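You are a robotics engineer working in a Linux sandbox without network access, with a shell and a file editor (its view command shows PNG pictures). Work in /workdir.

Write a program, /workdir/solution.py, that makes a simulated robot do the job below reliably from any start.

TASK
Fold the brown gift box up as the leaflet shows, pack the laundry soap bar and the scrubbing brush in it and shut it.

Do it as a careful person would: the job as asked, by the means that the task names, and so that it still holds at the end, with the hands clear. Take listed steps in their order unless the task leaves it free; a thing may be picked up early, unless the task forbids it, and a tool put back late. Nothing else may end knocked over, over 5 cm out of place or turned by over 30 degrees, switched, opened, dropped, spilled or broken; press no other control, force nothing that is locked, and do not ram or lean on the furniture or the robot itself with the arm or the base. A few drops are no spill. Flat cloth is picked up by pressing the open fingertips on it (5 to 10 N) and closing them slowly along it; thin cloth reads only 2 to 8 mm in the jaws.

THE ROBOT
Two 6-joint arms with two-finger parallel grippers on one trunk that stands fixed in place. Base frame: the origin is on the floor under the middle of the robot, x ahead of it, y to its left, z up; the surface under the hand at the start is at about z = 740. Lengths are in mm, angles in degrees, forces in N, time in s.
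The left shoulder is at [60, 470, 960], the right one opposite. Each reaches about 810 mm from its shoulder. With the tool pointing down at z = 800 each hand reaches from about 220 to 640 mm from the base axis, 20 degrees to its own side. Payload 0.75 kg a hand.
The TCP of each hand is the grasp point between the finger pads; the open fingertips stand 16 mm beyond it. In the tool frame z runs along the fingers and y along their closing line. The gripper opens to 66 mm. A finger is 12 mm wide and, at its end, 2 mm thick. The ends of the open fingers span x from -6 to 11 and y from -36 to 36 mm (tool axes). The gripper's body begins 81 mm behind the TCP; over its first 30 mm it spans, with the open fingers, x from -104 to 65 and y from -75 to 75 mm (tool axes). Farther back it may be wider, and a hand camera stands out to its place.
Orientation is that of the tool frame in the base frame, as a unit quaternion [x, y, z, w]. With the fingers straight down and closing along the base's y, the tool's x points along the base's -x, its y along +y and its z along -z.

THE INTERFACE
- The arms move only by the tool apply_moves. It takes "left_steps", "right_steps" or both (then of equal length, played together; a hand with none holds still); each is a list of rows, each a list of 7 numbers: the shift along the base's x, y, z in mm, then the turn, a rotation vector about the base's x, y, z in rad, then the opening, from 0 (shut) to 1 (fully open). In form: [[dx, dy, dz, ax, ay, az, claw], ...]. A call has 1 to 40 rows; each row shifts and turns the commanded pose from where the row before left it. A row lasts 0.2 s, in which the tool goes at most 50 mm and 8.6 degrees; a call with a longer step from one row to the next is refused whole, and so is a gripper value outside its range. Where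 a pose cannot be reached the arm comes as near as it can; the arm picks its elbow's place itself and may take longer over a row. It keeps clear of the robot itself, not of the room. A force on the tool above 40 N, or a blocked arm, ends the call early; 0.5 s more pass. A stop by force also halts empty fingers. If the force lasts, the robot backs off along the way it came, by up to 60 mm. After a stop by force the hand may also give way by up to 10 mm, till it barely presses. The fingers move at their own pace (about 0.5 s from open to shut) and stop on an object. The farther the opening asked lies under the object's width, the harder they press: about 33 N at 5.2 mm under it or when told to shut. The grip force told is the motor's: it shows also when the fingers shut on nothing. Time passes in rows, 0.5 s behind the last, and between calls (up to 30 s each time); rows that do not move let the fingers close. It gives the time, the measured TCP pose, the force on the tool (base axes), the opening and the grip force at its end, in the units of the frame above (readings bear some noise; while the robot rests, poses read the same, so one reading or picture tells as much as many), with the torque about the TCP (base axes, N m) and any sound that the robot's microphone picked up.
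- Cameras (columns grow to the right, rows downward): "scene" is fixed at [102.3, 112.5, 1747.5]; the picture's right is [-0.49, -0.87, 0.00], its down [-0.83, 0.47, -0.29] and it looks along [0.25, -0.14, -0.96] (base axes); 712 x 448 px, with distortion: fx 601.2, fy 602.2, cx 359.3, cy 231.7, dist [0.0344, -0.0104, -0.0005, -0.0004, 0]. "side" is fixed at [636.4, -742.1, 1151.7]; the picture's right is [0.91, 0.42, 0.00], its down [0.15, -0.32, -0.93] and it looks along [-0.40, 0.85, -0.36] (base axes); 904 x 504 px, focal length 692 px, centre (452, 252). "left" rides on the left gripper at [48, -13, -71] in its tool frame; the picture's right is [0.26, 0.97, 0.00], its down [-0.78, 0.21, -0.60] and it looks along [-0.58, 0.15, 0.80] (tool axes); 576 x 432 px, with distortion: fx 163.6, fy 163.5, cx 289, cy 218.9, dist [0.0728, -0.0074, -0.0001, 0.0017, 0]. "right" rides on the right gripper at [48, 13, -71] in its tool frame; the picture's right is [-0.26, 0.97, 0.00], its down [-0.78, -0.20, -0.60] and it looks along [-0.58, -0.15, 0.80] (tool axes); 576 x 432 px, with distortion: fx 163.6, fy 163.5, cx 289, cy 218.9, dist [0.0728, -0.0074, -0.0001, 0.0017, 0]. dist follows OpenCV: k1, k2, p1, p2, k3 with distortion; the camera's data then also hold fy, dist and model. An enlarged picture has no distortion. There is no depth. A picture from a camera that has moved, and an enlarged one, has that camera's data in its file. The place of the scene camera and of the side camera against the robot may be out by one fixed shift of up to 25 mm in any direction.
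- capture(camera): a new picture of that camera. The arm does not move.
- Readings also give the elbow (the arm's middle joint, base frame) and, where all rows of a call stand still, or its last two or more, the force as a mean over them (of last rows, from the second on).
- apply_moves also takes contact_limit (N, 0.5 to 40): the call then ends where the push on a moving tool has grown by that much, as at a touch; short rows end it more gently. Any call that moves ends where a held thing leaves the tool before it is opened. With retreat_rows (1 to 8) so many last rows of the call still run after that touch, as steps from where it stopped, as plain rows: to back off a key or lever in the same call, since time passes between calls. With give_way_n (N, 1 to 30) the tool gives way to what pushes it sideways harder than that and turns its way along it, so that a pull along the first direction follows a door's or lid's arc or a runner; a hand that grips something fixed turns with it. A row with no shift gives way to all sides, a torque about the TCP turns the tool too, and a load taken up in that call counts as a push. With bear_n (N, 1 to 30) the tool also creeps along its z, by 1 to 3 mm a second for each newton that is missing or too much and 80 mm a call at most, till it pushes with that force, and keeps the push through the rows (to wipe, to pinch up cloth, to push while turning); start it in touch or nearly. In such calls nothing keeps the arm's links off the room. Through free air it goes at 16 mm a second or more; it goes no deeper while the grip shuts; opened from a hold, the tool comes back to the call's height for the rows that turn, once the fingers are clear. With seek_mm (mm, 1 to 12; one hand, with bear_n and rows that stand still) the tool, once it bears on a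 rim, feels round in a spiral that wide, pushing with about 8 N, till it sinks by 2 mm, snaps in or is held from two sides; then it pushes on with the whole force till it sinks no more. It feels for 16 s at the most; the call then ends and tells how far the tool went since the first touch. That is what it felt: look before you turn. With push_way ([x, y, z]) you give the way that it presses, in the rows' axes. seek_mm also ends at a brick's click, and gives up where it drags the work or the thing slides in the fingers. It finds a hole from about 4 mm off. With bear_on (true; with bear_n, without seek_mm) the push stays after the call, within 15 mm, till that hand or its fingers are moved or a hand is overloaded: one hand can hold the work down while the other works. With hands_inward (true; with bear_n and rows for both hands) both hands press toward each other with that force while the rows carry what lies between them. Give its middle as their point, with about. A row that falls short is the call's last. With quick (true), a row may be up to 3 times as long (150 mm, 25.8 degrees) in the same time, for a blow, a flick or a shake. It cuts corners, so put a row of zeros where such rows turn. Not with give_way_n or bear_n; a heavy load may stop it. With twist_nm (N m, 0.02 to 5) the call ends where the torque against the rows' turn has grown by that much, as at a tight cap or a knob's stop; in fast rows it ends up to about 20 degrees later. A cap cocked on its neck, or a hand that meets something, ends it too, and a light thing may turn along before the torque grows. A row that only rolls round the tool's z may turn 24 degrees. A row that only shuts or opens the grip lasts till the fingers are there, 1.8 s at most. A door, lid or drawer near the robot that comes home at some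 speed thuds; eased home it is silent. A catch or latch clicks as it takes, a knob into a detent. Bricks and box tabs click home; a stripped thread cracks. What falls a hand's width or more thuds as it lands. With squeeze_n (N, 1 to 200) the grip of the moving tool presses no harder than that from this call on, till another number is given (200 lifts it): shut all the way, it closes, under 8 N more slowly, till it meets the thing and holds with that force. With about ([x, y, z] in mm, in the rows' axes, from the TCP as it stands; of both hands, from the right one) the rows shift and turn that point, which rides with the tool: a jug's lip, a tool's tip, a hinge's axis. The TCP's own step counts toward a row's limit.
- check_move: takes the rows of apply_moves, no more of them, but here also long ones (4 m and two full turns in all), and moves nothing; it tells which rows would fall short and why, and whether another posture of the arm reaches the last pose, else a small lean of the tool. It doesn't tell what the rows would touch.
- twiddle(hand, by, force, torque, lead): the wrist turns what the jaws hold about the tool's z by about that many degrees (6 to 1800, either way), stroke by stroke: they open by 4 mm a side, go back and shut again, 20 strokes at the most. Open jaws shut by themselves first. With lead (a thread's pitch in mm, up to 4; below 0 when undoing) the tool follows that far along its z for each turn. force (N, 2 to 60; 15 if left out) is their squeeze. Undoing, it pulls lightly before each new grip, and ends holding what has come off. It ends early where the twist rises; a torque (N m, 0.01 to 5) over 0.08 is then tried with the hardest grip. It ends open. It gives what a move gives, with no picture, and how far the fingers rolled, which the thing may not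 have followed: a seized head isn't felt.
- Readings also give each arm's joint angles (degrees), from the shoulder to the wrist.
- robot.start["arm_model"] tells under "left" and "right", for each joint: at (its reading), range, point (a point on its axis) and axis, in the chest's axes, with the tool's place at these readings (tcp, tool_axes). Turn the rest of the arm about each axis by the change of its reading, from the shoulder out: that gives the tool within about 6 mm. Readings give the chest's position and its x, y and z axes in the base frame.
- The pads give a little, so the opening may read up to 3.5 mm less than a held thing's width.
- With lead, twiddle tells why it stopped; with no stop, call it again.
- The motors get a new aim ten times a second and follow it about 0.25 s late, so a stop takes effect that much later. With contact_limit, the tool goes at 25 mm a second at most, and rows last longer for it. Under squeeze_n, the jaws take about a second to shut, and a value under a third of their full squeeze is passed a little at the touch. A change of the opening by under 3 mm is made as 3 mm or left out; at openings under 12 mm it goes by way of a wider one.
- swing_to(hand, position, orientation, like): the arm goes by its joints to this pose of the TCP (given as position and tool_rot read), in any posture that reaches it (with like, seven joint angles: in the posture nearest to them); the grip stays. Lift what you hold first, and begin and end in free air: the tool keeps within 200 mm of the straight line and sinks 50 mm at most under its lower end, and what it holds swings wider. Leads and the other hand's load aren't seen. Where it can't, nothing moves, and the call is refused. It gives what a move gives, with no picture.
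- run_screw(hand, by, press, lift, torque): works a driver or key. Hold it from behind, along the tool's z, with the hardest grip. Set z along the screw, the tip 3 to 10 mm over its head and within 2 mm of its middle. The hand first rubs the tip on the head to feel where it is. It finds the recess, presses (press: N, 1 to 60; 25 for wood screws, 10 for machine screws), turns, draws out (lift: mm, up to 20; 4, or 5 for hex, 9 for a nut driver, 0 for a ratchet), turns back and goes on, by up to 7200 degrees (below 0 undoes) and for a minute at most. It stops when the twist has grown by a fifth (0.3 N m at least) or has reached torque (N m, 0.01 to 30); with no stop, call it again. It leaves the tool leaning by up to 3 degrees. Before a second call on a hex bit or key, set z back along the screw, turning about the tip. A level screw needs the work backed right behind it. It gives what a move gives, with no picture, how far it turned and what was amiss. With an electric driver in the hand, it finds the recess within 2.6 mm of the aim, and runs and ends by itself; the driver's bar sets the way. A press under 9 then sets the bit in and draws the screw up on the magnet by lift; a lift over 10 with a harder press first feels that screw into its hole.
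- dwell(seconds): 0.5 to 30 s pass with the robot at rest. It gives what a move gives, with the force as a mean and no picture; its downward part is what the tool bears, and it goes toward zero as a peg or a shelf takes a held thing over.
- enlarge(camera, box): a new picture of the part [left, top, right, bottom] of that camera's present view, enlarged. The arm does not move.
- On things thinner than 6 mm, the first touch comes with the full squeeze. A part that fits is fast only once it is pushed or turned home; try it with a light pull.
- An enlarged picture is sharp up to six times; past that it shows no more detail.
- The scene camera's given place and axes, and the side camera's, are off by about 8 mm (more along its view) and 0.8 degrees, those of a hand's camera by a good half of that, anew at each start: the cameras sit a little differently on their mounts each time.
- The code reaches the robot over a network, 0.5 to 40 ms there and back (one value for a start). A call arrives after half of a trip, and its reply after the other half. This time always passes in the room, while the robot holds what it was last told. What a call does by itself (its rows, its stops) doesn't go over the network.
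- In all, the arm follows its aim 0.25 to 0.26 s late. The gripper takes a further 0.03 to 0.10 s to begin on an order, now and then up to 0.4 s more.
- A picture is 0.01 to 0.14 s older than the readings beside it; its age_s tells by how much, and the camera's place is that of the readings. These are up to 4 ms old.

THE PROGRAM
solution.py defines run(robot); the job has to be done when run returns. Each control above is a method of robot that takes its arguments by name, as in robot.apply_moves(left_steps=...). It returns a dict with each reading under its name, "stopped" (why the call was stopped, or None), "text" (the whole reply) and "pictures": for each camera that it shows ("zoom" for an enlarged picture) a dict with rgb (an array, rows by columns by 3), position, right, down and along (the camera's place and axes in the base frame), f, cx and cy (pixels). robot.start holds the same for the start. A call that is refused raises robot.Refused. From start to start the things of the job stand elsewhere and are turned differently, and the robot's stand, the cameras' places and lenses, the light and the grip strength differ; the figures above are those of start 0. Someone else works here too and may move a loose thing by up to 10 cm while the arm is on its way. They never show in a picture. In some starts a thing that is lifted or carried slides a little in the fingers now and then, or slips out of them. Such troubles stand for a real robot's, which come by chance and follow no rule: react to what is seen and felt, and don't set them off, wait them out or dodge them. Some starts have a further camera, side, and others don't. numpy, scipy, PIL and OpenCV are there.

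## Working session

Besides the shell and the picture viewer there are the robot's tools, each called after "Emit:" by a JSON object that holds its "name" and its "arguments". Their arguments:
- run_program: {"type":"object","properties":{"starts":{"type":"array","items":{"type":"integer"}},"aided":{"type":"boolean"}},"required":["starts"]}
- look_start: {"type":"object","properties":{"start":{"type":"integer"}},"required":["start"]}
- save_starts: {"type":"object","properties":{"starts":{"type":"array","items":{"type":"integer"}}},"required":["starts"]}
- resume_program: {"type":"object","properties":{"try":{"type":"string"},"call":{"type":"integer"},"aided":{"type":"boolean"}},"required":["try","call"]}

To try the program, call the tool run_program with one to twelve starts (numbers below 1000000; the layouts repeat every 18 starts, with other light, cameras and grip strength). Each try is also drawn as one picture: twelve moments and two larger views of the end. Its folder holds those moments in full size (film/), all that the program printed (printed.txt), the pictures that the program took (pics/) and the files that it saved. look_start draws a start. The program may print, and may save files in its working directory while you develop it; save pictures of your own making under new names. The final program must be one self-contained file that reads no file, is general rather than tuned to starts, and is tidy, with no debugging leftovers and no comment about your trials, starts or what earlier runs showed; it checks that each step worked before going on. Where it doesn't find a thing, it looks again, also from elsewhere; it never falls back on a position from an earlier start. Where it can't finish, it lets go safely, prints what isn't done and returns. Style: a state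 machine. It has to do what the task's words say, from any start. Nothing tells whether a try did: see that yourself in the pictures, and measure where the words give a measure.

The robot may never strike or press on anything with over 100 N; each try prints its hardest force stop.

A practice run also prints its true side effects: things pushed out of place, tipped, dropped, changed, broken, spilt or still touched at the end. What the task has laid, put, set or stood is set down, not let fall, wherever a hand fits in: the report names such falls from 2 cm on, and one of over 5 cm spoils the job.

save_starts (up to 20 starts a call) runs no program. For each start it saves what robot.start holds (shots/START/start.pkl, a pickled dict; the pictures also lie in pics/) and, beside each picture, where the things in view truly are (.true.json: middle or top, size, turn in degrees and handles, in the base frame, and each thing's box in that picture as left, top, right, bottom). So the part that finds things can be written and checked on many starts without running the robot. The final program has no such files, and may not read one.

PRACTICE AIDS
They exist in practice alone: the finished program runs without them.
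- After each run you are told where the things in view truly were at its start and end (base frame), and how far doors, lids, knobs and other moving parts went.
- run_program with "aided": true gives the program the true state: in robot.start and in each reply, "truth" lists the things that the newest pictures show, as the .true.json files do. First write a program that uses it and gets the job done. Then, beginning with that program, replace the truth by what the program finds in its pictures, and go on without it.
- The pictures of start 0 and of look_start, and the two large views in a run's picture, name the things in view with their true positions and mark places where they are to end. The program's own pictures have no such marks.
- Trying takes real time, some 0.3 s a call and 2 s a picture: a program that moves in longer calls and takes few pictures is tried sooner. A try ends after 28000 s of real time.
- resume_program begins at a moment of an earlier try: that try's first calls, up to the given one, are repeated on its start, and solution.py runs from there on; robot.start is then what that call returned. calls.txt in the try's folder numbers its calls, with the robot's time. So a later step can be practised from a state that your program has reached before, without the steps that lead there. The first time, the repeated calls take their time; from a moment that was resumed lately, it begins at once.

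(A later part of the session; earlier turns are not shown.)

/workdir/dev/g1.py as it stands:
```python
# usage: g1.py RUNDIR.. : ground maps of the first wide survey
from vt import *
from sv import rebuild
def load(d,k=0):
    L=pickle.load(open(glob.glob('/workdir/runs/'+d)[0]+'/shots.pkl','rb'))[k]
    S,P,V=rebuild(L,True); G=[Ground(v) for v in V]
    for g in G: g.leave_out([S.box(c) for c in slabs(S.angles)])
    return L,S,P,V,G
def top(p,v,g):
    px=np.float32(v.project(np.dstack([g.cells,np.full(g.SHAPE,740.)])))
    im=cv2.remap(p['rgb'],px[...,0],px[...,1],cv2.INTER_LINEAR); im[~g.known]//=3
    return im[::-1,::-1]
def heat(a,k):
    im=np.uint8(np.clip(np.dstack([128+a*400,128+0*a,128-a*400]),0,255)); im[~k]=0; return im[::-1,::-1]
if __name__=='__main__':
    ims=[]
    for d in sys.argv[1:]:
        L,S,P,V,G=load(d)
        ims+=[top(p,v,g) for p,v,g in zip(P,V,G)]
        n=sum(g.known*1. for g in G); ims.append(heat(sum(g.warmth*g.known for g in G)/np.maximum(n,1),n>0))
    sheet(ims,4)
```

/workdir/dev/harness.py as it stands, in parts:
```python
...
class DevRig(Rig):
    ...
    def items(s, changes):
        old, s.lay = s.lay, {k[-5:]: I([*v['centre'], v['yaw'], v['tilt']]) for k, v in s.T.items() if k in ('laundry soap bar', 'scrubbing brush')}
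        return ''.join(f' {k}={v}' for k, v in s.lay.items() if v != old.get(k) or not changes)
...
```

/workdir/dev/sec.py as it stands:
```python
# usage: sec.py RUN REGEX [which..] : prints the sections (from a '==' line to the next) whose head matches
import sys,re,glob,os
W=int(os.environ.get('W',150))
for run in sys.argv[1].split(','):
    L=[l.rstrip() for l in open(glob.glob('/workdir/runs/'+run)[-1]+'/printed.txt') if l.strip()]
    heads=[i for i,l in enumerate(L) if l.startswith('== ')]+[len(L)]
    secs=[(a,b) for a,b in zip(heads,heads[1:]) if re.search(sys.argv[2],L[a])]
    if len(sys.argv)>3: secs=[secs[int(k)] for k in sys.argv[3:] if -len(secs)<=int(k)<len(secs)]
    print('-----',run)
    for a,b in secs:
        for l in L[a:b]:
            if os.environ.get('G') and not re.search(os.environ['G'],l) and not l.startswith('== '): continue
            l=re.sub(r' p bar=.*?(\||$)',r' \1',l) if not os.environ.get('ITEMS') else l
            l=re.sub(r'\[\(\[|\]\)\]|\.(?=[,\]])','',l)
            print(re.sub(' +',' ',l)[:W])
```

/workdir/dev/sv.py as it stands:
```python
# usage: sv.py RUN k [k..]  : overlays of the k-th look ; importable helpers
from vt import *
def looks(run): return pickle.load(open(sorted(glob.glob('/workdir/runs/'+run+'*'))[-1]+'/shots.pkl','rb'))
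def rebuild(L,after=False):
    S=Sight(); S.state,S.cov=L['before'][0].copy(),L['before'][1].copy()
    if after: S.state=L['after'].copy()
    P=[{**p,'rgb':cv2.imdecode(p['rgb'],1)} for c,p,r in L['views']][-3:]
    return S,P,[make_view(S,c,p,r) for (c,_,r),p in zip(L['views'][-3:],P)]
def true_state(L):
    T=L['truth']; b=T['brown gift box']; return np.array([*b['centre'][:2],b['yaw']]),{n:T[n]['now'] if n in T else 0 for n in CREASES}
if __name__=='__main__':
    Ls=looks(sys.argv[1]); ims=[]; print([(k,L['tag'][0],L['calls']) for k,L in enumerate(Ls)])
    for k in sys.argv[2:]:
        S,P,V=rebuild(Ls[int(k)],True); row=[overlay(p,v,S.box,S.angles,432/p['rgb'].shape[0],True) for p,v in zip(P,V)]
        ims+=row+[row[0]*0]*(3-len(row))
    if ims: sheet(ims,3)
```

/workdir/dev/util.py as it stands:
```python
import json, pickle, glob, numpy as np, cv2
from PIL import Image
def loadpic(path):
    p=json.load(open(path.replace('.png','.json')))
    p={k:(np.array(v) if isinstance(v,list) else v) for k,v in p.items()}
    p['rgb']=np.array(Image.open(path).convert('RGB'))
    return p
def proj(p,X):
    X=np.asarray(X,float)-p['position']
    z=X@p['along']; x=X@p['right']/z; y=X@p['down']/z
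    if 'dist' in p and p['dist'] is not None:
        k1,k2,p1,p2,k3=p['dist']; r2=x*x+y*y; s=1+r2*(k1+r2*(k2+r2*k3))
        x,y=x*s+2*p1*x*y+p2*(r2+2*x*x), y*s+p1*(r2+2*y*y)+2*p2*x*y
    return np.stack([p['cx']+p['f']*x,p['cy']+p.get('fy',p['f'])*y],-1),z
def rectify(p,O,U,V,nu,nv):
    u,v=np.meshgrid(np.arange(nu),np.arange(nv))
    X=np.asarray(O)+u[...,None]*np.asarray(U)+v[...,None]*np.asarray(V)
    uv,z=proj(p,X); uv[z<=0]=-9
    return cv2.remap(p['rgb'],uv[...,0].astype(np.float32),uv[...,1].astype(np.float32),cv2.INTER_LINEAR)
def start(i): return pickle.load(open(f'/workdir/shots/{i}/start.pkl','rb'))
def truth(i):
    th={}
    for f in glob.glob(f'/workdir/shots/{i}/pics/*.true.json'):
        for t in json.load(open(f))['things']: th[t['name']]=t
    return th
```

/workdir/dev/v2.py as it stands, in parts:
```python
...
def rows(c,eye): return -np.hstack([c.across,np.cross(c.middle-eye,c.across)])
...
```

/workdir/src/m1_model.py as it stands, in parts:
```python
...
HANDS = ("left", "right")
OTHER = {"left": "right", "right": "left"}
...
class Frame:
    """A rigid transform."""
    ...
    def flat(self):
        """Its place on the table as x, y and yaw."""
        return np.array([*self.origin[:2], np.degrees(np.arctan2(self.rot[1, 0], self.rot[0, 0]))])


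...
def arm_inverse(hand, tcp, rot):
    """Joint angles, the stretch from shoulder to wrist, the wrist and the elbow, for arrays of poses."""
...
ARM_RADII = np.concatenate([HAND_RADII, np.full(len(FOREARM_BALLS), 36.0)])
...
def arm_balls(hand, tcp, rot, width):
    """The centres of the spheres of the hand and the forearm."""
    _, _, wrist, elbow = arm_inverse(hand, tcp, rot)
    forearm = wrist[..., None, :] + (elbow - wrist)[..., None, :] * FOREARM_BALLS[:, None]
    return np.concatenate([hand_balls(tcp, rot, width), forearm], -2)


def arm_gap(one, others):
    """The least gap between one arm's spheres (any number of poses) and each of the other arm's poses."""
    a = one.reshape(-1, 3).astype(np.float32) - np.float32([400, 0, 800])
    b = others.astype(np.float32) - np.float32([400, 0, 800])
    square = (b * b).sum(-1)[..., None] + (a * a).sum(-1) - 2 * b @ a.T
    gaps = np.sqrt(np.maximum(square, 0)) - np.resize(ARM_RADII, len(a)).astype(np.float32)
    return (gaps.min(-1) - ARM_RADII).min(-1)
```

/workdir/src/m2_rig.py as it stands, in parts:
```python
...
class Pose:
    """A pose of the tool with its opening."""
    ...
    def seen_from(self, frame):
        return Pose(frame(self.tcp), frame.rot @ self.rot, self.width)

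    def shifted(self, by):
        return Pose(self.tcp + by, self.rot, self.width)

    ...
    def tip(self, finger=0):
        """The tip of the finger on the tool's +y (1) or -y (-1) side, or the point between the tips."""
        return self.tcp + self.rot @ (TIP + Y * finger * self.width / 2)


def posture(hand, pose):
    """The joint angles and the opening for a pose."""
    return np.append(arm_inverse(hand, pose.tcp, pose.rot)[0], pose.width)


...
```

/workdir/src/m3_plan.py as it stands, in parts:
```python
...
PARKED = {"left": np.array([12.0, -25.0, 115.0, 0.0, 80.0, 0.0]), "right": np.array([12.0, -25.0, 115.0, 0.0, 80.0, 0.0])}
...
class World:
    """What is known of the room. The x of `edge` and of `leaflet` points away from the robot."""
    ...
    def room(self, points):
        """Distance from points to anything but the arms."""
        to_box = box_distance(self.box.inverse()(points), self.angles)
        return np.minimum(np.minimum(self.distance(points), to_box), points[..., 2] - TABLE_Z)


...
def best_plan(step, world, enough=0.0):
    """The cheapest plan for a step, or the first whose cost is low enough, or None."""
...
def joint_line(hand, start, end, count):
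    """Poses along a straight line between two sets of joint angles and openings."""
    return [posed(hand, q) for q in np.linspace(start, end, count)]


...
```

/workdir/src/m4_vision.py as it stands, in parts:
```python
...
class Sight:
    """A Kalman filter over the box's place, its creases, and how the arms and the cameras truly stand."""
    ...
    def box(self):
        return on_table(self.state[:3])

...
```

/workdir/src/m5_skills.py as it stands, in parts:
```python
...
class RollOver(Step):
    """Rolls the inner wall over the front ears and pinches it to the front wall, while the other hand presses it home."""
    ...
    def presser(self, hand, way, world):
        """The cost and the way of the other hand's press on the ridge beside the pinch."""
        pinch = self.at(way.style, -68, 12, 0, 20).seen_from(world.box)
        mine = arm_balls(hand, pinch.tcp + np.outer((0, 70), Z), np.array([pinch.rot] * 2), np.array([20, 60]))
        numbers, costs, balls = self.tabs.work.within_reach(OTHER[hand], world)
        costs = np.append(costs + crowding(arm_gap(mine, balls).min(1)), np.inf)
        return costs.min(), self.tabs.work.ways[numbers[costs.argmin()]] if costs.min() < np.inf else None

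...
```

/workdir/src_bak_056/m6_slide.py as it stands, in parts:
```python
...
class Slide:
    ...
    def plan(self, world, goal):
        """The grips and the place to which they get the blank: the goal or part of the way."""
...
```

```bash
cd /workdir && sed -n 1,16p runs/068_start17/calls.txt | cut -c1-150; python3 dev/lg.py 068_start17 5 12 right; ls runs/068_start17/pics | head -12; cat dev/lg.py; cat dev/g4.py
```

```text
1 6.1 s apply_moves
2 6.1 s capture
3 6.2 s capture
4 6.3 s capture
5 10.5 s apply_moves
6 11.3 s apply_moves
7 11.3 s capture
8 12.7 s apply_moves
9 13.4 s apply_moves
10 14.7 s apply_moves
11 17.2 s apply_moves
12 19.1 s apply_moves
13 19.1 s capture
14 19.2 s capture
15 19.3 s enlarge
16 23.6 s apply_moves
5 r -171,-132,104 -212,-184,103 aim 5,3,4 F 8,-3,0 |  0,0 0
6 r -164,-128,110 -205,-180,110 aim -2,-1,-2 F 4,-2,0 |  0,0 0
8 r -167,-129,43 -206,-183,43 aim -0,1,2 F 0,-0,-2 |  0,0 0
9 r -169,-128,42 -207,-182,42 aim 1,-0,3 F -7,4,3 |  0,0 0
10 r -166,-129,20 -204,-183,20 aim -2,1,-7 F 3,-2,-2 |  0,0 0
11 r -173,-120,133 -211,-174,132 aim -2,-2,-2 F -2,-0,4 |  0,0 0
12 r -201,49,199 aim -5,-0,-4 F -8,0,2 |  0,0 0
000_left.json
000_left.png
000_right.json
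000_right.png
000_scene.json
000_scene.png
000_side.json
000_side.png
003_left.json
003_left.png
004_right.json
004_right.png
# usage: lg.py RUN first last : tips and efforts in the (true) box frame
from vt import *
d=sorted(glob.glob('/workdir/runs/'+sys.argv[1]+'*'))[-1]; log=pickle.load(open(d+'/log.pkl','rb')); m=pickle.load(open(d+'/marks.pkl','rb'))
I=lambda v:','.join(f'{x:.0f}' for x in v); S=Sight(); T={}; box=None; old={}
n0=len(open(d+'/calls.txt').readlines())-len(log)+1
Ls=pickle.load(open(d+'/shots.pkl','rb'))
for n,(aim,r) in enumerate(log,n0):
    for t in r.get('truth') or []: T[t['name'].replace('brown gift box ','')]=t
    if int(sys.argv[2])<=n<=int(sys.argv[3]) and 'left_position' in r:
        b=T['brown gift box']; L=[L for L in Ls if L['calls']<n][-1]; S.state=L['after']; tb=L['truth']['brown gift box']; tinv=on_table([*tb['centre'][:2],tb['yaw']]).inverse(); inv=S.box.inverse(); line=f'{n} '
        for h in (sys.argv[4:] or HANDS):
            p=S.calibration(h).true_pose(pose_of(r,h)); tips=I(inv(p.tip())) if p.width<3 else I(inv(p.tip(1)))+' '+I(inv(p.tip(-1))); line+=f"{h[0]} {tips} aim {I(inv.rot@(aim[h][0]-p.tcp))} F {I(-inv.rot@r[h+'_force'])} | "
        a={k:T[k]['now'] for k in CREASES if k in T}
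        print(line,I(tinv(b['centre'])[:2]),int(b['yaw']-tb['yaw']),*[f"{''.join(w[0] for w in k.split())}={v:.0f}" for k,v in a.items() if abs(v-old.get(k,0))>.6]); old=a
from g1 import *
I=lambda v:','.join(f'{x:.0f}' for x in v); ims=[]
for d in sys.argv[1:]:
  for d in sorted(glob.glob('/workdir/runs/'+d+'*')):
    for L in pickle.load(open(d+'/shots.pkl','rb')):
        if L['tag']!='spot': continue
        S,P,V=rebuild(L,True); p,v=P[-1],V[-1]; g=Ground(v); g.leave_out([S.box(c) for c in slabs(S.angles)])
        tip=S.calibration(v.source).true_pose(v.reading).tip()
        n,k=min((('soap bar','laundry soap bar'),('brush','scrubbing brush')),key=lambda x:np.linalg.norm(L['truth'][x[1]]['centre'][:2]-tip[:2]) if x[1] in L['truth'] else 1e9)
        T=L['truth'][k]; off=S.box.flat()[:2]-L['truth']['brown gift box']['centre'][:2]; tr=on_table([*(T['centre'][:2]+off),T['yaw']])
        fit,f=find_thing(n,[g],tr.flat(),130); e=(tr.inverse()@f).flat(); print(d[-11:],n,f'{fit:.2f}',I([*e[:2],wrap(2*e[2])/2]),'off',I(off))
        im=p['rgb'].copy()
        for fr,c in ((tr,(0,255,0)),(f,(255,0,0))):
            q=v.project(fr(block(n)))
            for a,b in ((1,3),(3,7),(7,5),(5,1),(0,1),(2,3),(4,5),(6,7)): cv2.line(im,tuple(np.int32(q[a]*16)),tuple(np.int32(q[b]*16)),c,1,cv2.LINE_AA,4)
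        c=np.clip(np.int32(v.project(tr.origin)),80,(496,352)); ims.append(cv2.resize(im[c[1]-80:c[1]+80,c[0]-80:c[0]+80],None,fx=2.1,fy=2.1,interpolation=cv2.INTER_CUBIC))
sheet(ims[:12],4)
```

```bash
cd /workdir/dev && timeout 300 python3 g4.py 068_start17 068_start14 068_start1/ 068_start8 068_start0; cat g1.py | head -30; cat vt.py | head -40
```

```text
068_start17 soap bar 0.57 -1,0,1 off -9,6
068_start17 brush 0.65 -2,2,-1 off -6,6
068_start14 soap bar 0.49 -3,-1,0 off -0,0
068_start14 brush 0.64 2,2,1 off -1,0
068_start14 soap bar 0.37 -3,3,0 off 3,-6
068_start14 soap bar 0.52 2,3,3 off 2,-5
068_start14 brush 0.56 -8,1,0 off 2,-4
# usage: g1.py RUNDIR.. : ground maps of the first wide survey
from vt import *
from sv import rebuild
def load(d,k=0):
    L=pickle.load(open(glob.glob('/workdir/runs/'+d)[0]+'/shots.pkl','rb'))[k]
    S,P,V=rebuild(L,True); G=[Ground(v) for v in V]
    for g in G: g.leave_out([S.box(c) for c in slabs(S.angles)])
    return L,S,P,V,G
def top(p,v,g):
    px=np.float32(v.project(np.dstack([g.cells,np.full(g.SHAPE,740.)])))
    im=cv2.remap(p['rgb'],px[...,0],px[...,1],cv2.INTER_LINEAR); im[~g.known]//=3
    return im[::-1,::-1]
def heat(a,k):
    im=np.uint8(np.clip(np.dstack([128+a*400,128+0*a,128-a*400]),0,255)); im[~k]=0; return im[::-1,::-1]
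if __name__=='__main__':
    ims=[]
    for d in sys.argv[1:]:
        L,S,P,V,G=load(d)
        ims+=[top(p,v,g) for p,v,g in zip(P,V,G)]
        n=sum(g.known*1. for g in G); ims.append(heat(sum(g.warmth*g.known for g in G)/np.maximum(n,1),n>0))
    sheet(ims,4)
# offline helpers for vision work
import sys,glob,pickle,json,time; sys.path.insert(0,'/workdir/dev')
from util import loadpic,start,truth
from PIL import Image
exec(''.join(open(f).read() for f in sorted(glob.glob('/workdir/src/m*.py'))))
np.set_printoptions(precision=1,suppress=True,linewidth=200)
def overlay(pic,view,box,angles,zoom=1.5,mask=False):
    im=cv2.resize(pic['rgb'],None,fx=zoom,fy=zoom,interpolation=cv2.INTER_CUBIC).copy()
    if mask:
        m=cv2.resize(view.maps[...,2],None,fx=zoom,fy=zoom)<0.5; im[m]=im[m]//2+np.uint8([40,0,90])
    c=OUTLINE.contours(view,*OUTLINE.posed(box,angles))
    a,b=(view.project(c.middle+s*c.span) for s in (-.3,.3))
    for p,q,bare in zip(a,b,c.bare):
        if min(p.min(),q.min())>-999: cv2.line(im,tuple(np.int32(((p+.5)*zoom-.5)*16)),tuple(np.int32(((q+.5)*zoom-.5)*16)),(255,0,0) if bare else (0,0,255),1,cv2.LINE_AA,4)
    return im
def sheet(ims,cols,path='/workdir/pics/a.png'):
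    h=max(i.shape[0] for i in ims); w=max(i.shape[1] for i in ims); M=np.zeros((h*((len(ims)+cols-1)//cols),w*cols,3),np.uint8)
    for k,i in enumerate(ims): M[k//cols*h:k//cols*h+i.shape[0],k%cols*w:k%cols*w+i.shape[1]]=i
    Image.fromarray(M).save(path)
def pose_of(r,h): return Pose(np.array(r[h+'_position']),Rotation.from_quat(r[h+'_tool_rot']).as_matrix(),float(np.clip(r[h+'_width'],0,66)))
def make_view(sight,c,p,r,things=()):
    v=View(c,p,pose_of(r,c) if c in HANDS else None); v.camera=sight.camera(v)
    T={h:sight.calibration(h).true_pose(pose_of(r,h)) for h in HANDS}
    v.mask(np.vstack([arm_balls(h,p.tcp,p.rot,p.width) for h,p in T.items()]),np.tile(ARM_RADII,2),[(Frame(np.eye(3),np.zeros(3)),*map(np.array,PLATFORM)),*things])
    return v
def run_pics(run):
    "(number, camera, picture, readings) of a run that was not resumed"
    d=glob.glob('/workdir/runs/'+run)[0]; log=pickle.load(open(d+'/log.pkl','rb')); out=[]
    rs=[r for _,r in log if 'left_position' in r]
    for f in sorted(glob.glob(d+'/pics/*.png')):
        n,c=f.split('/')[-1][:-4].split('_'); p=loadpic(f)
        if c in HANDS:
            def dist(r): t=pose_of(r,c); return np.linalg.norm(t.tcp+t.rot@(48,13*MIRROR[c],-71)-p['position'])
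            out.append((int(n),c,p,min(rs,key=dist)))
    return outTraceback (most recent call last):
  File "/workdir/dev/g4.py", line 5, in <module>
    for L in pickle.load(open(d+'/shots.pkl','rb')):
                         ~~~~^^^^^^^^^^^^^^^^^^^^^
NotADirectoryError: [Errno 20] Not a directory: '/workdir/runs/068_start1/calls.txt/shots.pkl'
```

```bash
cd /workdir/dev && cat > mk.py <<'EOF'
# offline helper: world at a mark of a run
from vt import *
I=lambda v:','.join(f'{x:.0f}' for x in v)
def marks(run): return pickle.load(open(glob.glob('/workdir/runs/'+run)[-1]+'/marks.pkl','rb'))
def world_at(run,call):
    d=marks(run)[call]; S=Sight(); S.state,S.cov=d['sight']; F=lambda t:Frame(*t)
    done={(k if isinstance(k,str) else (globals()[k[0]],k[1])):v for k,v in d['more']['done'].items()}
    return World(S.box,F(d['edge']),F(d['leaflet']),{k:F(v) for k,v in d['things'].items()},{**S.angles,**done},d['ends'])
if __name__=='__main__':
    for c,d in marks(sys.argv[1]).items():
        w=world_at(sys.argv[1],c); print(c,d['more']['task'],I(w.box.flat()),*[f'{k} {I(v.flat())}' for k,v in w.things.items()])
EOF
python3 mk.py 068_start17; python3 mk.py 068_start14 | cut -c1-100 | awk 'NR%3==0'; cat dry3.py
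```

```text
4 LOOK 340,205,75 soap bar 440,-16,36 brush 600,-88,9
15 CLEAR 341,205,74 brush 448,-20,39 soap bar 444,-16,36
42 SIDES 343,203,74 brush 448,-20,36 soap bar 444,-20,36
67 SIDES 342,202,74 brush 448,-20,33 soap bar 444,-16,36
99 SIDES 343,203,75 brush 448,-20,33 soap bar 444,-16,36
128 SIDES 344,203,74 brush 452,-20,39 soap bar 444,-20,36
140 EARS 412,182,108 brush 604,-92,3 soap bar 444,-16,39
164 EARS 410,187,110 brush 604,-92,3 soap bar 444,-16,36
175 EARS 410,188,110 soap bar 444,-16,36 brush 448,-20,33
179 EARS 410,188,110 soap bar 444,-16,36 brush 448,-20,39
183 EARS 410,189,110 soap bar 444,-16,36 brush 448,-20,36
187 EARS 410,189,110 soap bar 444,-16,36 brush 448,-20,33
41 CLEAR 313,175,18 brush 548,80,36 soap bar 624,-288,-12
101 SIDES 312,174,18 soap bar 624,-288,-12 brush 636,180,0
170 SIDES 437,64,54 soap bar 624,-288,-12 brush 632,184,0
252 EARS 445,66,55 soap bar 640,-300,162 brush 636,180,3
324 EARS 452,58,55 soap bar 636,-292,168 brush 640,184,-3
372 EARS 350,28,-18 soap bar 636,-288,171 brush 640,184,0
429 FRONT 459,-30,9 soap bar 636,-292,168 brush 636,184,6
497 FRONT 467,-39,9 soap bar 644,-300,156 brush 636,184,0
576 LID_EDGES 467,-40,9 soap bar 640,-304,162 brush 636,180,0
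642 LID_EDGES 573,-122,44 soap bar 636,-292,165 brush 636,180,0
722 LID_EDGES 581,-118,44 soap bar 636,-296,168 brush 636,180,0
762 PACK 394,34,-18 brush 636,184,12 soap bar 632,-296,168
811 SHUT 376,34,-10
# usage: dry3.py starts.. : the state machine's plans, offline, on the rooms of run 067 (else rooms.pkl)
from g1 import *
import dry
I=dry.I
class Dry(Job):
    def __init__(s,i):
        s.done={'tabs':0,'soap bar':0,'brush':0}; s.out=[]; s.G=None; s.load=None
        if glob.glob(f'/workdir/runs/067_start{i}'):
            L,S,P,V,G=load(f'067_start{i}'); near=S.box.flat(); e,ends=find_table(G); lf=find_leaflet(G,e,near)[1]
            s.world=World(S.box,e,lf,{},{**dict.fromkeys(CREASES,0.),**s.done},ends); print('corner',I(e((0,ends[0],0))[:2]),ends); s.G=Job.grounds(s,V)
            s.world.things={n:find_thing(n,s.G,near,700)[1] for n in SIZES}
        else: s.world=dry.world_of(i)
    def survey(s,wide=False): return None
    def grounds(s,v):
        for g in s.G: g.leave_out([f(block(n)) for n,f in s.world.things.items()])
        return s.G
    def carry_out(s,step,plan):
        w=s.world; tag=f"{type(step).__name__[0]}{''.join(x[0] for x in step.name.split())}{plan.cost:.0f}"
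        w.angles={**w.angles,**step.result}
        if isinstance(step,Pack): del w.things[step.name]
        elif isinstance(step,Transfer): w.things[step.name]=w.box@step.place; tag=f"Park-{step.name[:2]}({I(w.things[step.name].flat())}){plan.cost:.0f}"
        elif isinstance(step,Carry): w.box=on_table(step.places[-1]); tag=f'[C {I(w.box.flat())} {plan.cost:.0f}]'
        elif isinstance(step,Drag) and step.name=='box': w.box=on_table(w.box.flat()+step.shift); tag=f'[D {I(w.box.flat())} {plan.cost:.0f}]'
        elif isinstance(step,Drag): w.things[step.name]=Frame(np.eye(3),step.shift)@w.things[step.name]; tag=f'Fetch-{step.name[:2]}({I(w.things[step.name].flat())}){plan.cost:.0f}'
        s.out.append(tag)
    def withdraw(s): pass
class M(Machine):
    MOST_TROUBLES=0
    def check(s): return s.onward()
    def note_trouble(s,e):
        super().note_trouble(e)
        if not isinstance(e,Trouble): raise e
if __name__=='__main__':
    for i in map(int,sys.argv[1:]):
        t=time.time(); j=Dry(i); m=M(j); m.state=m.task=State.CLEAR; m.run(); print(i,f'{time.time()-t:.0f}s',' '.join(j.out),flush=True)
```

```bash
cd /workdir && W=150 python3 dev/sec.py 068_start1 'TuckEar left|StandSide left' 0 1 2 | sed -E 's/ A .* t=[0-9]+//'; W=150 python3 dev/sec.py 068_start0 'TuckEar left back' | sed -E 's/ A .* t=[0-9]+//'
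```

```text
----- 068_start1
== TuckEar left front ear right cost 2.8 z 3,2,-9 tip -97,-108,24 anchor 50,25,3 0,0,-10
 glance err 5,-1,-0
 glance err 4,-1,-0
 lag -5, 2, -4 tip -103,-121,21 F 5,1,-2 #208 (406,109,41) lfe=-10
 lag -0, -0, -2 tip -86,-118,22 F 8,1,-2 #209 (406,109,41) lfe=14
 lag 3, -2, -1 tip -69,-108,21 F 9,3,-2 #210 (406,109,41) ls=87 lfe=42
 lag 8, -4, 1 tip -57,-92,19 F 8,3,-2 #211 (406,109,41) ls=89 lfe=74
 lag 4, -0, 2 tip -51,-87,20 F 9,3,-1 #212 (406,109,41) lfe=83
 lag 2, 2, 6 tip -50,-71,25 F -2,-0,3 #213 (406,109,41) ls=88 lfe=124
 lag -5, 3, 1 tip -74,-47,34 F -12,-0,2 #214 (406,109,41) ls=77 lfe=166
 lag -22, 6, -15 tip -82,-49,36 F -11,2,-6 #215 (405,107,41^1) ls=71 lfe=172 lbe=-24 rs=83
 lag -2, 5, 3 tip -98,-35,19 F -2,3,-3 #216 (404,107,41) bw=0.7 l=-0.9 ls=44 lbe=-3.8 rs=84
 done t=296 #222 (404,107,41) fw=0.7 l=-0.8 ls=64 lfe=94 lbe=-8.6 rs=84 rfe=-34? rbe=97 | err 6,-1,-0
== TuckEar left back ear right cost 3.1 z -0,-3,-9 tip -112,90,5 anchor 25,-25,3 -2,1,-10
 glance err 7,-1,0
 glance err 6,-1,-0
 lag 8, -8, 0 tip -106,117,11 F -2,7,4 #287 (430,101,126) lbe=-3.6
 lag 1, -1, -0 tip -84,117,21 F -0,0,4 #288 (430,101,126) ls=79 lbe=18
 lag -3, 1, -3 tip -69,107,25 F 4,-6,-1 #289 (430,101,126) ls=84 lbe=44
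 lag -4, 2, -1 tip -55,92,21 F 4,-8,-2 #290 (430,101,126) ls=89 lbe=73
 lag -5, 5, 1 tip -54,75,21 F 2,-8,-2 #291 (430,101,126) ls=80 lbe=100
 lag -5, 5, 2 tip -60,58,26 F 3,-8,-1 #292 (430,101,126) ls=72 lbe=124
 lag -3, 4, 3 tip -78,39,28 F 3,-10,-1 #293 (430,101,126) ls=62 lbe=154
 lag 0, -1, 1 tip -90,29,22 F 1,-8,-3 #294 (430,101,126) ls=60 lbe=172
 lag 0, 1, 1 tip -91,30,21 F -5,9,2 #295 (430,101,126) ls=57
 done t=419 #301 (430,101,126) ls=65 lfe=94 lbe=92 rs=86 rfe=91 rbe=97 | err 7,-1,0
== StandSide left side right cost 0.7 z 4,-3,-8 tip -118,32,49 anchor 45,0,3 0,0,-10
 glance err 7,-1,0
 glance err 7,-0,-0
 lag 11, -12, -1 tip -93,32,45 F 2,5,4 #315 (431,100,126) ls=92
 lag 6, -4, 0 tip -93,33,46 F 1,2,4 #316 (431,100,126)
 lag 1, -1, 0 tip -93,30,47 F 2,-6,1 #317 (431,100,126)
 lag -2, 3, 0 tip -93,30,47 F 5,-6,-3 #318 (431,100,126)
 done t=446 #324 (432,100,126) ls=81 lfe=94 lbe=92 rs=86 rfe=91 rbe=97 | err 7,-1,0
----- 068_start0
== TuckEar left back ear right cost 2.9 z 3,0,-9 tip -104,85,28 anchor 25,-50,3 -3,0,-10
 glance err 0,-5,-1
 glance err -1,-5,-1
 lag 5, -5, -3 tip -115,116,21 F 6,-1,-0 #164 (402,68,74) lbe=-22
 lag -2, -1, -2 tip -97,117,21 F 8,-2,-2 #165 (402,68,74) lbe=-2.0
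 lag -5, 2, -0 tip -79,111,20 F 7,-1,-2 #166 (402,68,74) lbe=25
 lag -4, 3, 0 tip -65,104,20 F 8,-3,-2 #167 (402,68,74) ls=91 lbe=50
 lag 1, 3, 3 tip -57,101,18 F 12,-5,-4 #168 (402,68,74) ls=92 lbe=60
 lag 11, 1, 6 tip -51,102,17 F 19,-9,-5 #169 (404,71,73) bw=-1.5 l=1.1 ls=93 rs=81
 lag 25, -7, 12 tip -48,99,22 F 2,-9,6 #170 (405,72,73^2) fw=2.3 bw=-5.7 l=2.2 ls=95 rs=84
 TROUBLE stopped in row 5 (right hand): the held thing left the tool; the commanded pose is now the measured one t=241 #171 (430,64,92) fw=0.4 bw=-0.2
 done t=248 #176 (432,71,90^1) fw=-1.4 bw=0.7 ls=78 lfe=-36 lbe=38 rs=85 rfe=-29 rbe=96 | err -0,-5,-0
== TuckEar left back ear right cost 2.3 z 2,-3,-9 tip -53,111,28 anchor 25,-50,3 -3,0,-10
 glance err -0,-5,0
 glance err -1,-4,-0
 lag -3, -1, -3 tip -62,104,25 F 7,-3,-1 #188 (433,69,90) fw=0.1 bw=0.0 ls=82 lfe=-34 lbe=54
 lag -4, 1, -1 tip -52,90,21 F 7,-4,-2 #189 (433,69,90) ls=87 lbe=78
 lag -1, 2, 2 tip -49,76,21 F 9,-6,-1 #190 (433,69,90) ls=88 lbe=102
 lag -0, 3, 4 tip -55,61,27 F -1,-2,4 #191 (433,69,90) ls=82 lbe=136
 lag 7, -4, 1 tip -74,46,32 F -11,2,3 #192 (433,69,90) lbe=172
 lag 18, -20, -11 tip -75,47,33 F -15,2,-3 #193 (433,69,90) ls=80
 lag 17, -21, -10 tip -74,45,31 F -4,-10,-14 #194 (433,68,90) ls=82
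 done t=282 #200 (432,67,90) ls=81 lfe=-32 lbe=98 rs=85 rfe=-29 rbe=96 | err 1,-5,-0
```

```bash
cd /workdir && for s in 0 1 3 8 11 12 14 17; do W=130 G='pinched|bent|TROUBLE|done' python3 dev/sec.py 068_start$s '== Nick' | python3 -c "
import sys,re
out=[];cur=None
for l in sys.stdin:
    if l.startswith('-----'): print(l.strip(),end=': ')
    elif l.startswith('=='): w=l.split(); k=l[8:l.index(' cost')].split(); print(' |',''.join(x[0] for x in k[:-1]),end=' ')
    elif 'pinched' in l: print('p%.0f'%float(l.split()[1]),end=' ')
    elif 'bent' in l: print('.',end='')
    elif 'TROUBLE' in l: print('TR',end=' ')
print()
"; done; W=150 python3 dev/sec.py 068_start3 'Nick left lid' 0| sed -E 's/ A .* t=[0-9]+//'; W=150 python3 dev/sec.py 068_start3 'Nick inner' 0| sed -E 's/ A .* t=[0-9]+//';  W=150 python3 dev/sec.py 068_start8 'RaiseFront' 0| sed -E 's/ A .* t=[0-9]+//'
```

```text
----- 068_start0:  | rs p58 ..... | ls p58 ..... | iw p60 ..... | rlw p57 ... | rlw p57 ..... | lf p57 ..... | llw p56 .....
----- 068_start1:  | rs p58 ..... | ls p60 ..... | iw p58 .....
----- 068_start3:  | ls p61 ..... | rs p59 ..... | iw p59 ..... | iw p60 ..... | lf p55 ..... | llw p57 .....TR  | rlw p56 .....
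----- 068_start8:  | rs p59 ..... | ls p59 ..... | iw p59 ..... | lf p56 ..... | llw p58 .....TR  | rlw p54 .....
----- 068_start11:  | ls p59 .... | rs p59 .... | rs p60 ..... | iw p58 ..... | lf p55 ..... | llw p57 ..... | rlw p54 ... | rlw p57 .....
----- 068_start12:  | ls p60 ..... | rs p59 ..... | iw p59 ..... | iw p57 .....
----- 068_start14:  | rs p58 ..... | ls p59 ..... | iw p59 ..... | lf p56 ..... | llw p56 ..... | rlw p55 .. | rlw p53 ... | rlw p54 .....
----- 068_start17:  | ls p59 ..... | rs p61 .....
----- 068_start3
== Nick left lid wing left cost 1.2 z 1,0,-10 tip -112,210,3
 glance err -7,4,-0 wt+7 iw-6 lfe-5
 level out 739.77 bal 1.00 tip -144,209,-0 F -0,0,-19 #496 (382,20,-27)
 level out 739.58 bal 0.81 tip -144,210,-0 F 1,1,-21 #497 (382,20,-27)
 level out 739.44 bal 0.76 tip -145,210,-1 F 1,-0,-25 #498 (382,20,-27)
 level out 739.57 bal -0.78 tip -144,209,-0 F 3,-1,-24 #499 (382,20,-27)
 pinched 56.6 tip -137,210,-0 F 1,-0,-19 #501 (381,20,-27)
 bent 56.3 tip -137,210,5 F 3,-0,-24 #502 (381,20,-27) llw=6.8
 bent 56.0 tip -136,210,12 F 3,1,-26 #503 (381,20,-27) llw=15
 bent 55.2 tip -134,210,19 F 1,1,-25 #504 (381,20,-27) llw=24
 bent 46.5 tip -132,210,22 F 2,1,-25 #505 (381,20,-27) llw=28
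 bent 46.5 tip -130,210,26 F 1,-0,-27 #506 (381,20,-27) llw=34
 TROUBLE stopped in row 2 (left hand): the force on the tool passed its limit at 48 N (the readings are from after the t=739 #507 (380,20,-27) llw=11
 done t=745 #512 (382,18,-28) fw=90 wt=83 iw=96 lf=12? ls=91 lfe=90 lbe=94 llw=11 rs=89 rfe=90 rbe=95 rlw=1.0? | err -5,3,0 wt+7 iw-6 lfe-5
----- 068_start3
== Nick inner wall right cost 0.5 z 0,1,-10 tip 0,-169,3
 glance err -6,4,0 wt-4
 level out 740.14 bal 1.00 tip 0,-201,0 F 1,-0,-18 #354 (378,26,-27)
 level out 740.07 bal 0.70 tip 0,-201,0 F -0,1,-22 #355 (378,26,-27)
 level out 739.76 bal 0.69 tip 0,-201,-0 F 1,0,-22 #356 (378,26,-27)
 level out 739.69 bal 0.67 tip 0,-201,-0 F -0,0,-25 #357 (378,26,-27)
 level out 740.48 bal -1.00 tip 0,-202,0 F 2,5,-26 #358 (378,26,-27)
 level out 740.48 bal -0.86 tip 0,-202,0 F 1,3,-27 #359 (378,26,-27)
 level out 740.21 bal -0.80 tip 1,-201,0 F 1,4,-36 #360 (378,26,-27)
 pinched 58.8 tip 0,-196,-0 F 1,3,-27 #362 (378,25,-27)
 bent 58.5 tip 0,-195,6 F 1,7,-26 #363 (378,25,-27) wt=1.2 iw=5.1
 bent 58.2 tip 1,-194,12 F 1,4,-25 #364 (378,25,-27) wt=4.1 iw=9
 bent 58.0 tip 1,-193,19 F -0,2,-25 #365 (378,25,-27) wt=7.5 iw=13
 bent 57.7 tip 1,-190,26 F 0,-0,-25 #366 (378,25,-27) wt=10 iw=18
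 bent 57.4 tip 1,-187,31 F -1,-0,-26 #367 (378,25,-27) iw=25
 done t=566 #374 (378,25,-27) iw=5.7 ls=92 lfe=96 lbe=95 rs=84 rfe=93 rbe=96 rlw=1.1? | err -6,4,0
----- 068_start8
== RaiseFront front wall right cost 1.3 z -5,4,-8 tip 23,-198,9 anchor 0,20,3 1,-2,-10
 glance err 4,-3,-1
 glance err 1,-3,-1
 TROUBLE stopped in row 2 (right hand): the force on the tool passed its limit at 40 N (the readings are from after the t=466 #341 (389,102,-36)
 done t=473 #346 (389,102,-36) iw=7.2 ls=88 lfe=94 lbe=91 rs=85 rfe=92 rbe=96 rlw=1.4? | err 4,-3,-1
```

```bash
cd /workdir && cat > dev/ears.py <<'EOF'
import sys,re,glob,numpy as np
for d in sorted(glob.glob('/workdir/runs/'+sys.argv[1]+'*')):
    L=[l.rstrip() for l in open(d+'/printed.txt') if l.strip()]; A={}; cur=None
    for l in L:
        for k,v in re.findall(r' (\w+)=(-?[\d.]+)\??(?= |$)',l.split('|')[0]): A[k]=float(v)
        if l.startswith('== '):
            cur=None
            if 'TuckEar' in l: w=l.split(); cur=''.join(x[0] for x in w[2:5]); rows=[]; head=f"{d[-7:]} {cur} {w[5][0]} {w[9]}"
        elif cur and 'lag [' in l:
            lag=np.linalg.norm([float(x) for x in re.findall(r'-?\d+',l[l.index('lag'):l.index('tip')])]); rows.append(f"{A.get(cur,0):.0f}/{A.get(cur[0]+'s',0):.0f}/{lag:.0f}")
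        elif cur and 'done' in l: print(head,' '.join(rows[-5:]),'->',f"{A.get(cur,0):.0f}/{A.get(cur[0]+'s',0):.0f}"); cur=None
EOF
python3 dev/ears.py 068
```

```text
_start0 rbe l -1,-2,-10 99/91/2 135/86/3 172/81/2 172/81/21 172/81/21 -> 97/81
_start0 lbe r 3,0,-9 25/88/5 50/91/5 60/92/4 60/93/13 60/95/29 -> 38/78
_start0 lbe r 2,-3,-9 102/88/3 136/82/5 172/82/8 172/80/29 172/82/29 -> 98/81
_start0 rfe l -5,0,-9 68/89/9 90/85/9 153/71/1 172/50/4 172/50/2 -> 93/68
_start0 lfe r 2,3,-9 86/85/3 116/85/3 148/73/6 172/68/7 172/64/2 -> 91/71
_start1 rbe l -1,-2,-10 95/88/4 131/82/4 172/82/4 172/82/19 172/82/19 -> 97/82
_start1 lfe r 3,2,-9 83/89/4 124/88/7 166/77/6 172/71/27 172/44/6 -> 94/64
_start1 rfe l -2,1,-10 81/90/4 108/87/5 146/75/4 172/64/6 172/61/1 -> 91/69
_start1 lbe r -0,-3,-9 100/80/7 124/72/7 154/62/6 172/60/1 172/57/1 -> 92/65
start11 rfe l -1,2,-10 84/90/4 108/85/6 165/82/2 172/76/21 172/47/4 -> 93/69
start11 lbe r 1,-2,-10 108/90/4 141/82/7 172/82/3 172/82/22 172/82/23 -> 97/81
start11 lfe l 1,2,-10 91/86/4 118/81/4 154/68/2 172/48/4 172/46/2 -> 92/68
start11 rbe r -0,-3,-9 101/86/7 124/81/7 154/69/4 172/66/3 172/60/3 -> 91/70
start12 rbe l -1,-2,-10 93/89/6 127/86/5 171/81/4 172/81/21 172/81/21 -> 96/80
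start12 lfe r 4,2,-9 76/90/9 128/86/6 172/82/5 172/73/23 172/73/23 -> 96/82
start12 lbe r 2,-1,-10 86/92/6 140/89/7 164/70/5 172/56/5 172/56/5 -> 92/74
start12 rfe r -2,3,-9 84/83/6 119/83/5 153/74/5 172/59/3 172/56/2 -> 92/68
start14 rbe l -1,-2,-10 102/92/4 135/86/3 157/66/3 172/58/2 172/56/2 -> 93/68
start14 lfe r 5,0,-9 68/91/6 74/91/12 168/82/3 172/77/26 172/77/26 -> 96/81
start14 lbe r 3,0,-9 83/92/5 90/92/15 163/71/13 172/50/1 172/48/3 -> 93/69
start14 rfe r -2,3,-9 80/85/3 114/82/4 149/71/5 172/56/2 172/52/3 -> 92/69
start17 rfe l -1,2,-10 84/85/2 113/83/4 150/82/3 172/82/6 172/82/4 -> 92/82
_start3 rbe l -1,-2,-10 89/86/6 124/84/6 171/81/4 172/81/19 172/81/19 -> 96/80
_start3 lfe r 4,2,-9 77/92/6 127/86/6 172/82/5 172/72/26 172/72/23 -> 96/82
_start3 lbe r 2,-1,-10 99/92/2 142/88/7 167/71/8 172/51/4 172/49/4 -> 95/74
_start3 rfe r -2,3,-9 87/84/5 120/84/4 153/71/5 172/53/2 172/51/4 -> 93/68
_start8 lfe r 1,2,-10 92/88/2 118/82/7 168/82/3 172/73/20 172/62/5 -> 94/71
_start8 rbe l -1,-2,-10 91/88/4 132/87/5 172/80/5 172/80/20 172/79/20 -> 96/79
_start8 lbe l 1,-2,-10 90/86/5 117/84/3 149/72/1 172/68/4 172/67/4 -> 91/69
_start8 rfe r -2,4,-9 90/86/6 124/80/9 153/70/7 172/60/3 172/58/2 -> 92/69
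```

```bash
cd /workdir/dev && cat > dbg2.py <<'EOF'
from mk import *
run='068_start14'; M=marks(run); c=max(k for k in M if k<476); w=world_at(run,c)
log=pickle.load(open(f'/workdir/runs/{run}/log.pkl','rb'))
step=RollOver(w.angles); plan=best_plan(step,w); print(c,plan.hand,plan.cost)
press=step.presser(plan.hand,plan.way,w)
print(press[0],I(press[1].keys[1].tip()),I(press[1].keys[1].rot[:,2]*10))
aim=log[476][0]; starts={h:Pose(*aim[h],8. if h==plan.hand else 0.) for h in HANDS}
w.angles={**w.angles,**step.pinched}; other=OTHER[plan.hand]; goal=press[1].keys[0].seen_from(w.box)
print(posture(other,starts[other]),posture(other,goal))
B=lambda h,p:arm_balls(h,p.tcp,p.rot,p.width)
mine=B(plan.hand,starts[plan.hand])
st={'s':posture(other,starts[other]),'g':posture(other,goal),'p':np.append(PARKED[other],0),'s+':posture(other,starts[other].shifted(Z*110)),'g+':posture(other,goal.shifted(Z*110))}
print(arm_inverse(other,goal.tcp+Z*110,goal.rot)[1])
for a,b in itertools.combinations(st,2):
    bl=np.array([B(other,p) for p in joint_line(other,st[a],st[b],16)])
    print(a,b,'room',I((w.room(bl)-ARM_RADII).min(1)),'gap',I(arm_gap(mine,bl)))
print((w.room(mine)-ARM_RADII).min())
EOF
timeout 200 python3 dbg2.py
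```

```text
452 right 3.5939708907005334
4.734307202483398 -72,-71,61 5,-3,-8
[ 45.   40.   75.6  -7.8  49.9 102.6   0. ] [  67.9   54.3   44.7  -32.2   57.4 -156.7    0. ]
605.3999890130074
s g room 44,37,34,36,39,45,52,57,65,75,76,72,59,55,62,72 gap 94,76,67,63,55,14,-14,-1,21,11,8,10,23,24,19,20
s p room 44,77,111,141,134,129,125,123,123,124,128,133,140,149,159,165 gap 94,124,153,176,201,228,255,282,309,336,362,388,412,435,457,479
s s+ room 44,48,52,58,63,69,76,82,89,95,102,109,116,124,131,138 gap 94,98,100,102,104,106,108,110,112,113,115,117,119,122,125,128
s g+ room 44,39,43,51,63,78,96,111,122,127,131,121,111,101,90,79 gap 94,78,64,49,48,16,-3,-12,-3,19,15,11,13,13,13,18
g p room 72,96,118,142,164,187,216,237,219,205,189,172,162,159,159,165 gap 20,20,37,57,90,130,178,201,226,257,292,331,372,414,456,479
g s+ room 72,66,64,73,94,110,111,110,111,113,114,117,120,125,131,138 gap 20,18,23,15,8,14,26,12,8,28,55,68,72,83,102,128
g g+ room 72,79,79,79,79,79,79,79,79,79,79,79,79,79,79,79 gap 20,16,12,9,7,7,8,9,12,15,15,14,14,14,15,18
p s+ room 165,162,155,149,144,141,140,140,142,146,152,159,168,178,162,138 gap 479,460,441,421,401,379,355,332,307,283,258,232,207,181,154,128
p g+ room 165,161,164,170,183,204,222,237,236,217,198,177,155,131,106,79 gap 479,458,419,382,346,313,283,257,234,212,169,127,88,55,29,18
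s+ g+ room 138,138,139,142,146,152,159,160,151,141,131,121,111,101,90,79 gap 128,103,87,78,76,72,59,40,28,33,25,22,22,16,16,18
-11.617288416909895
```

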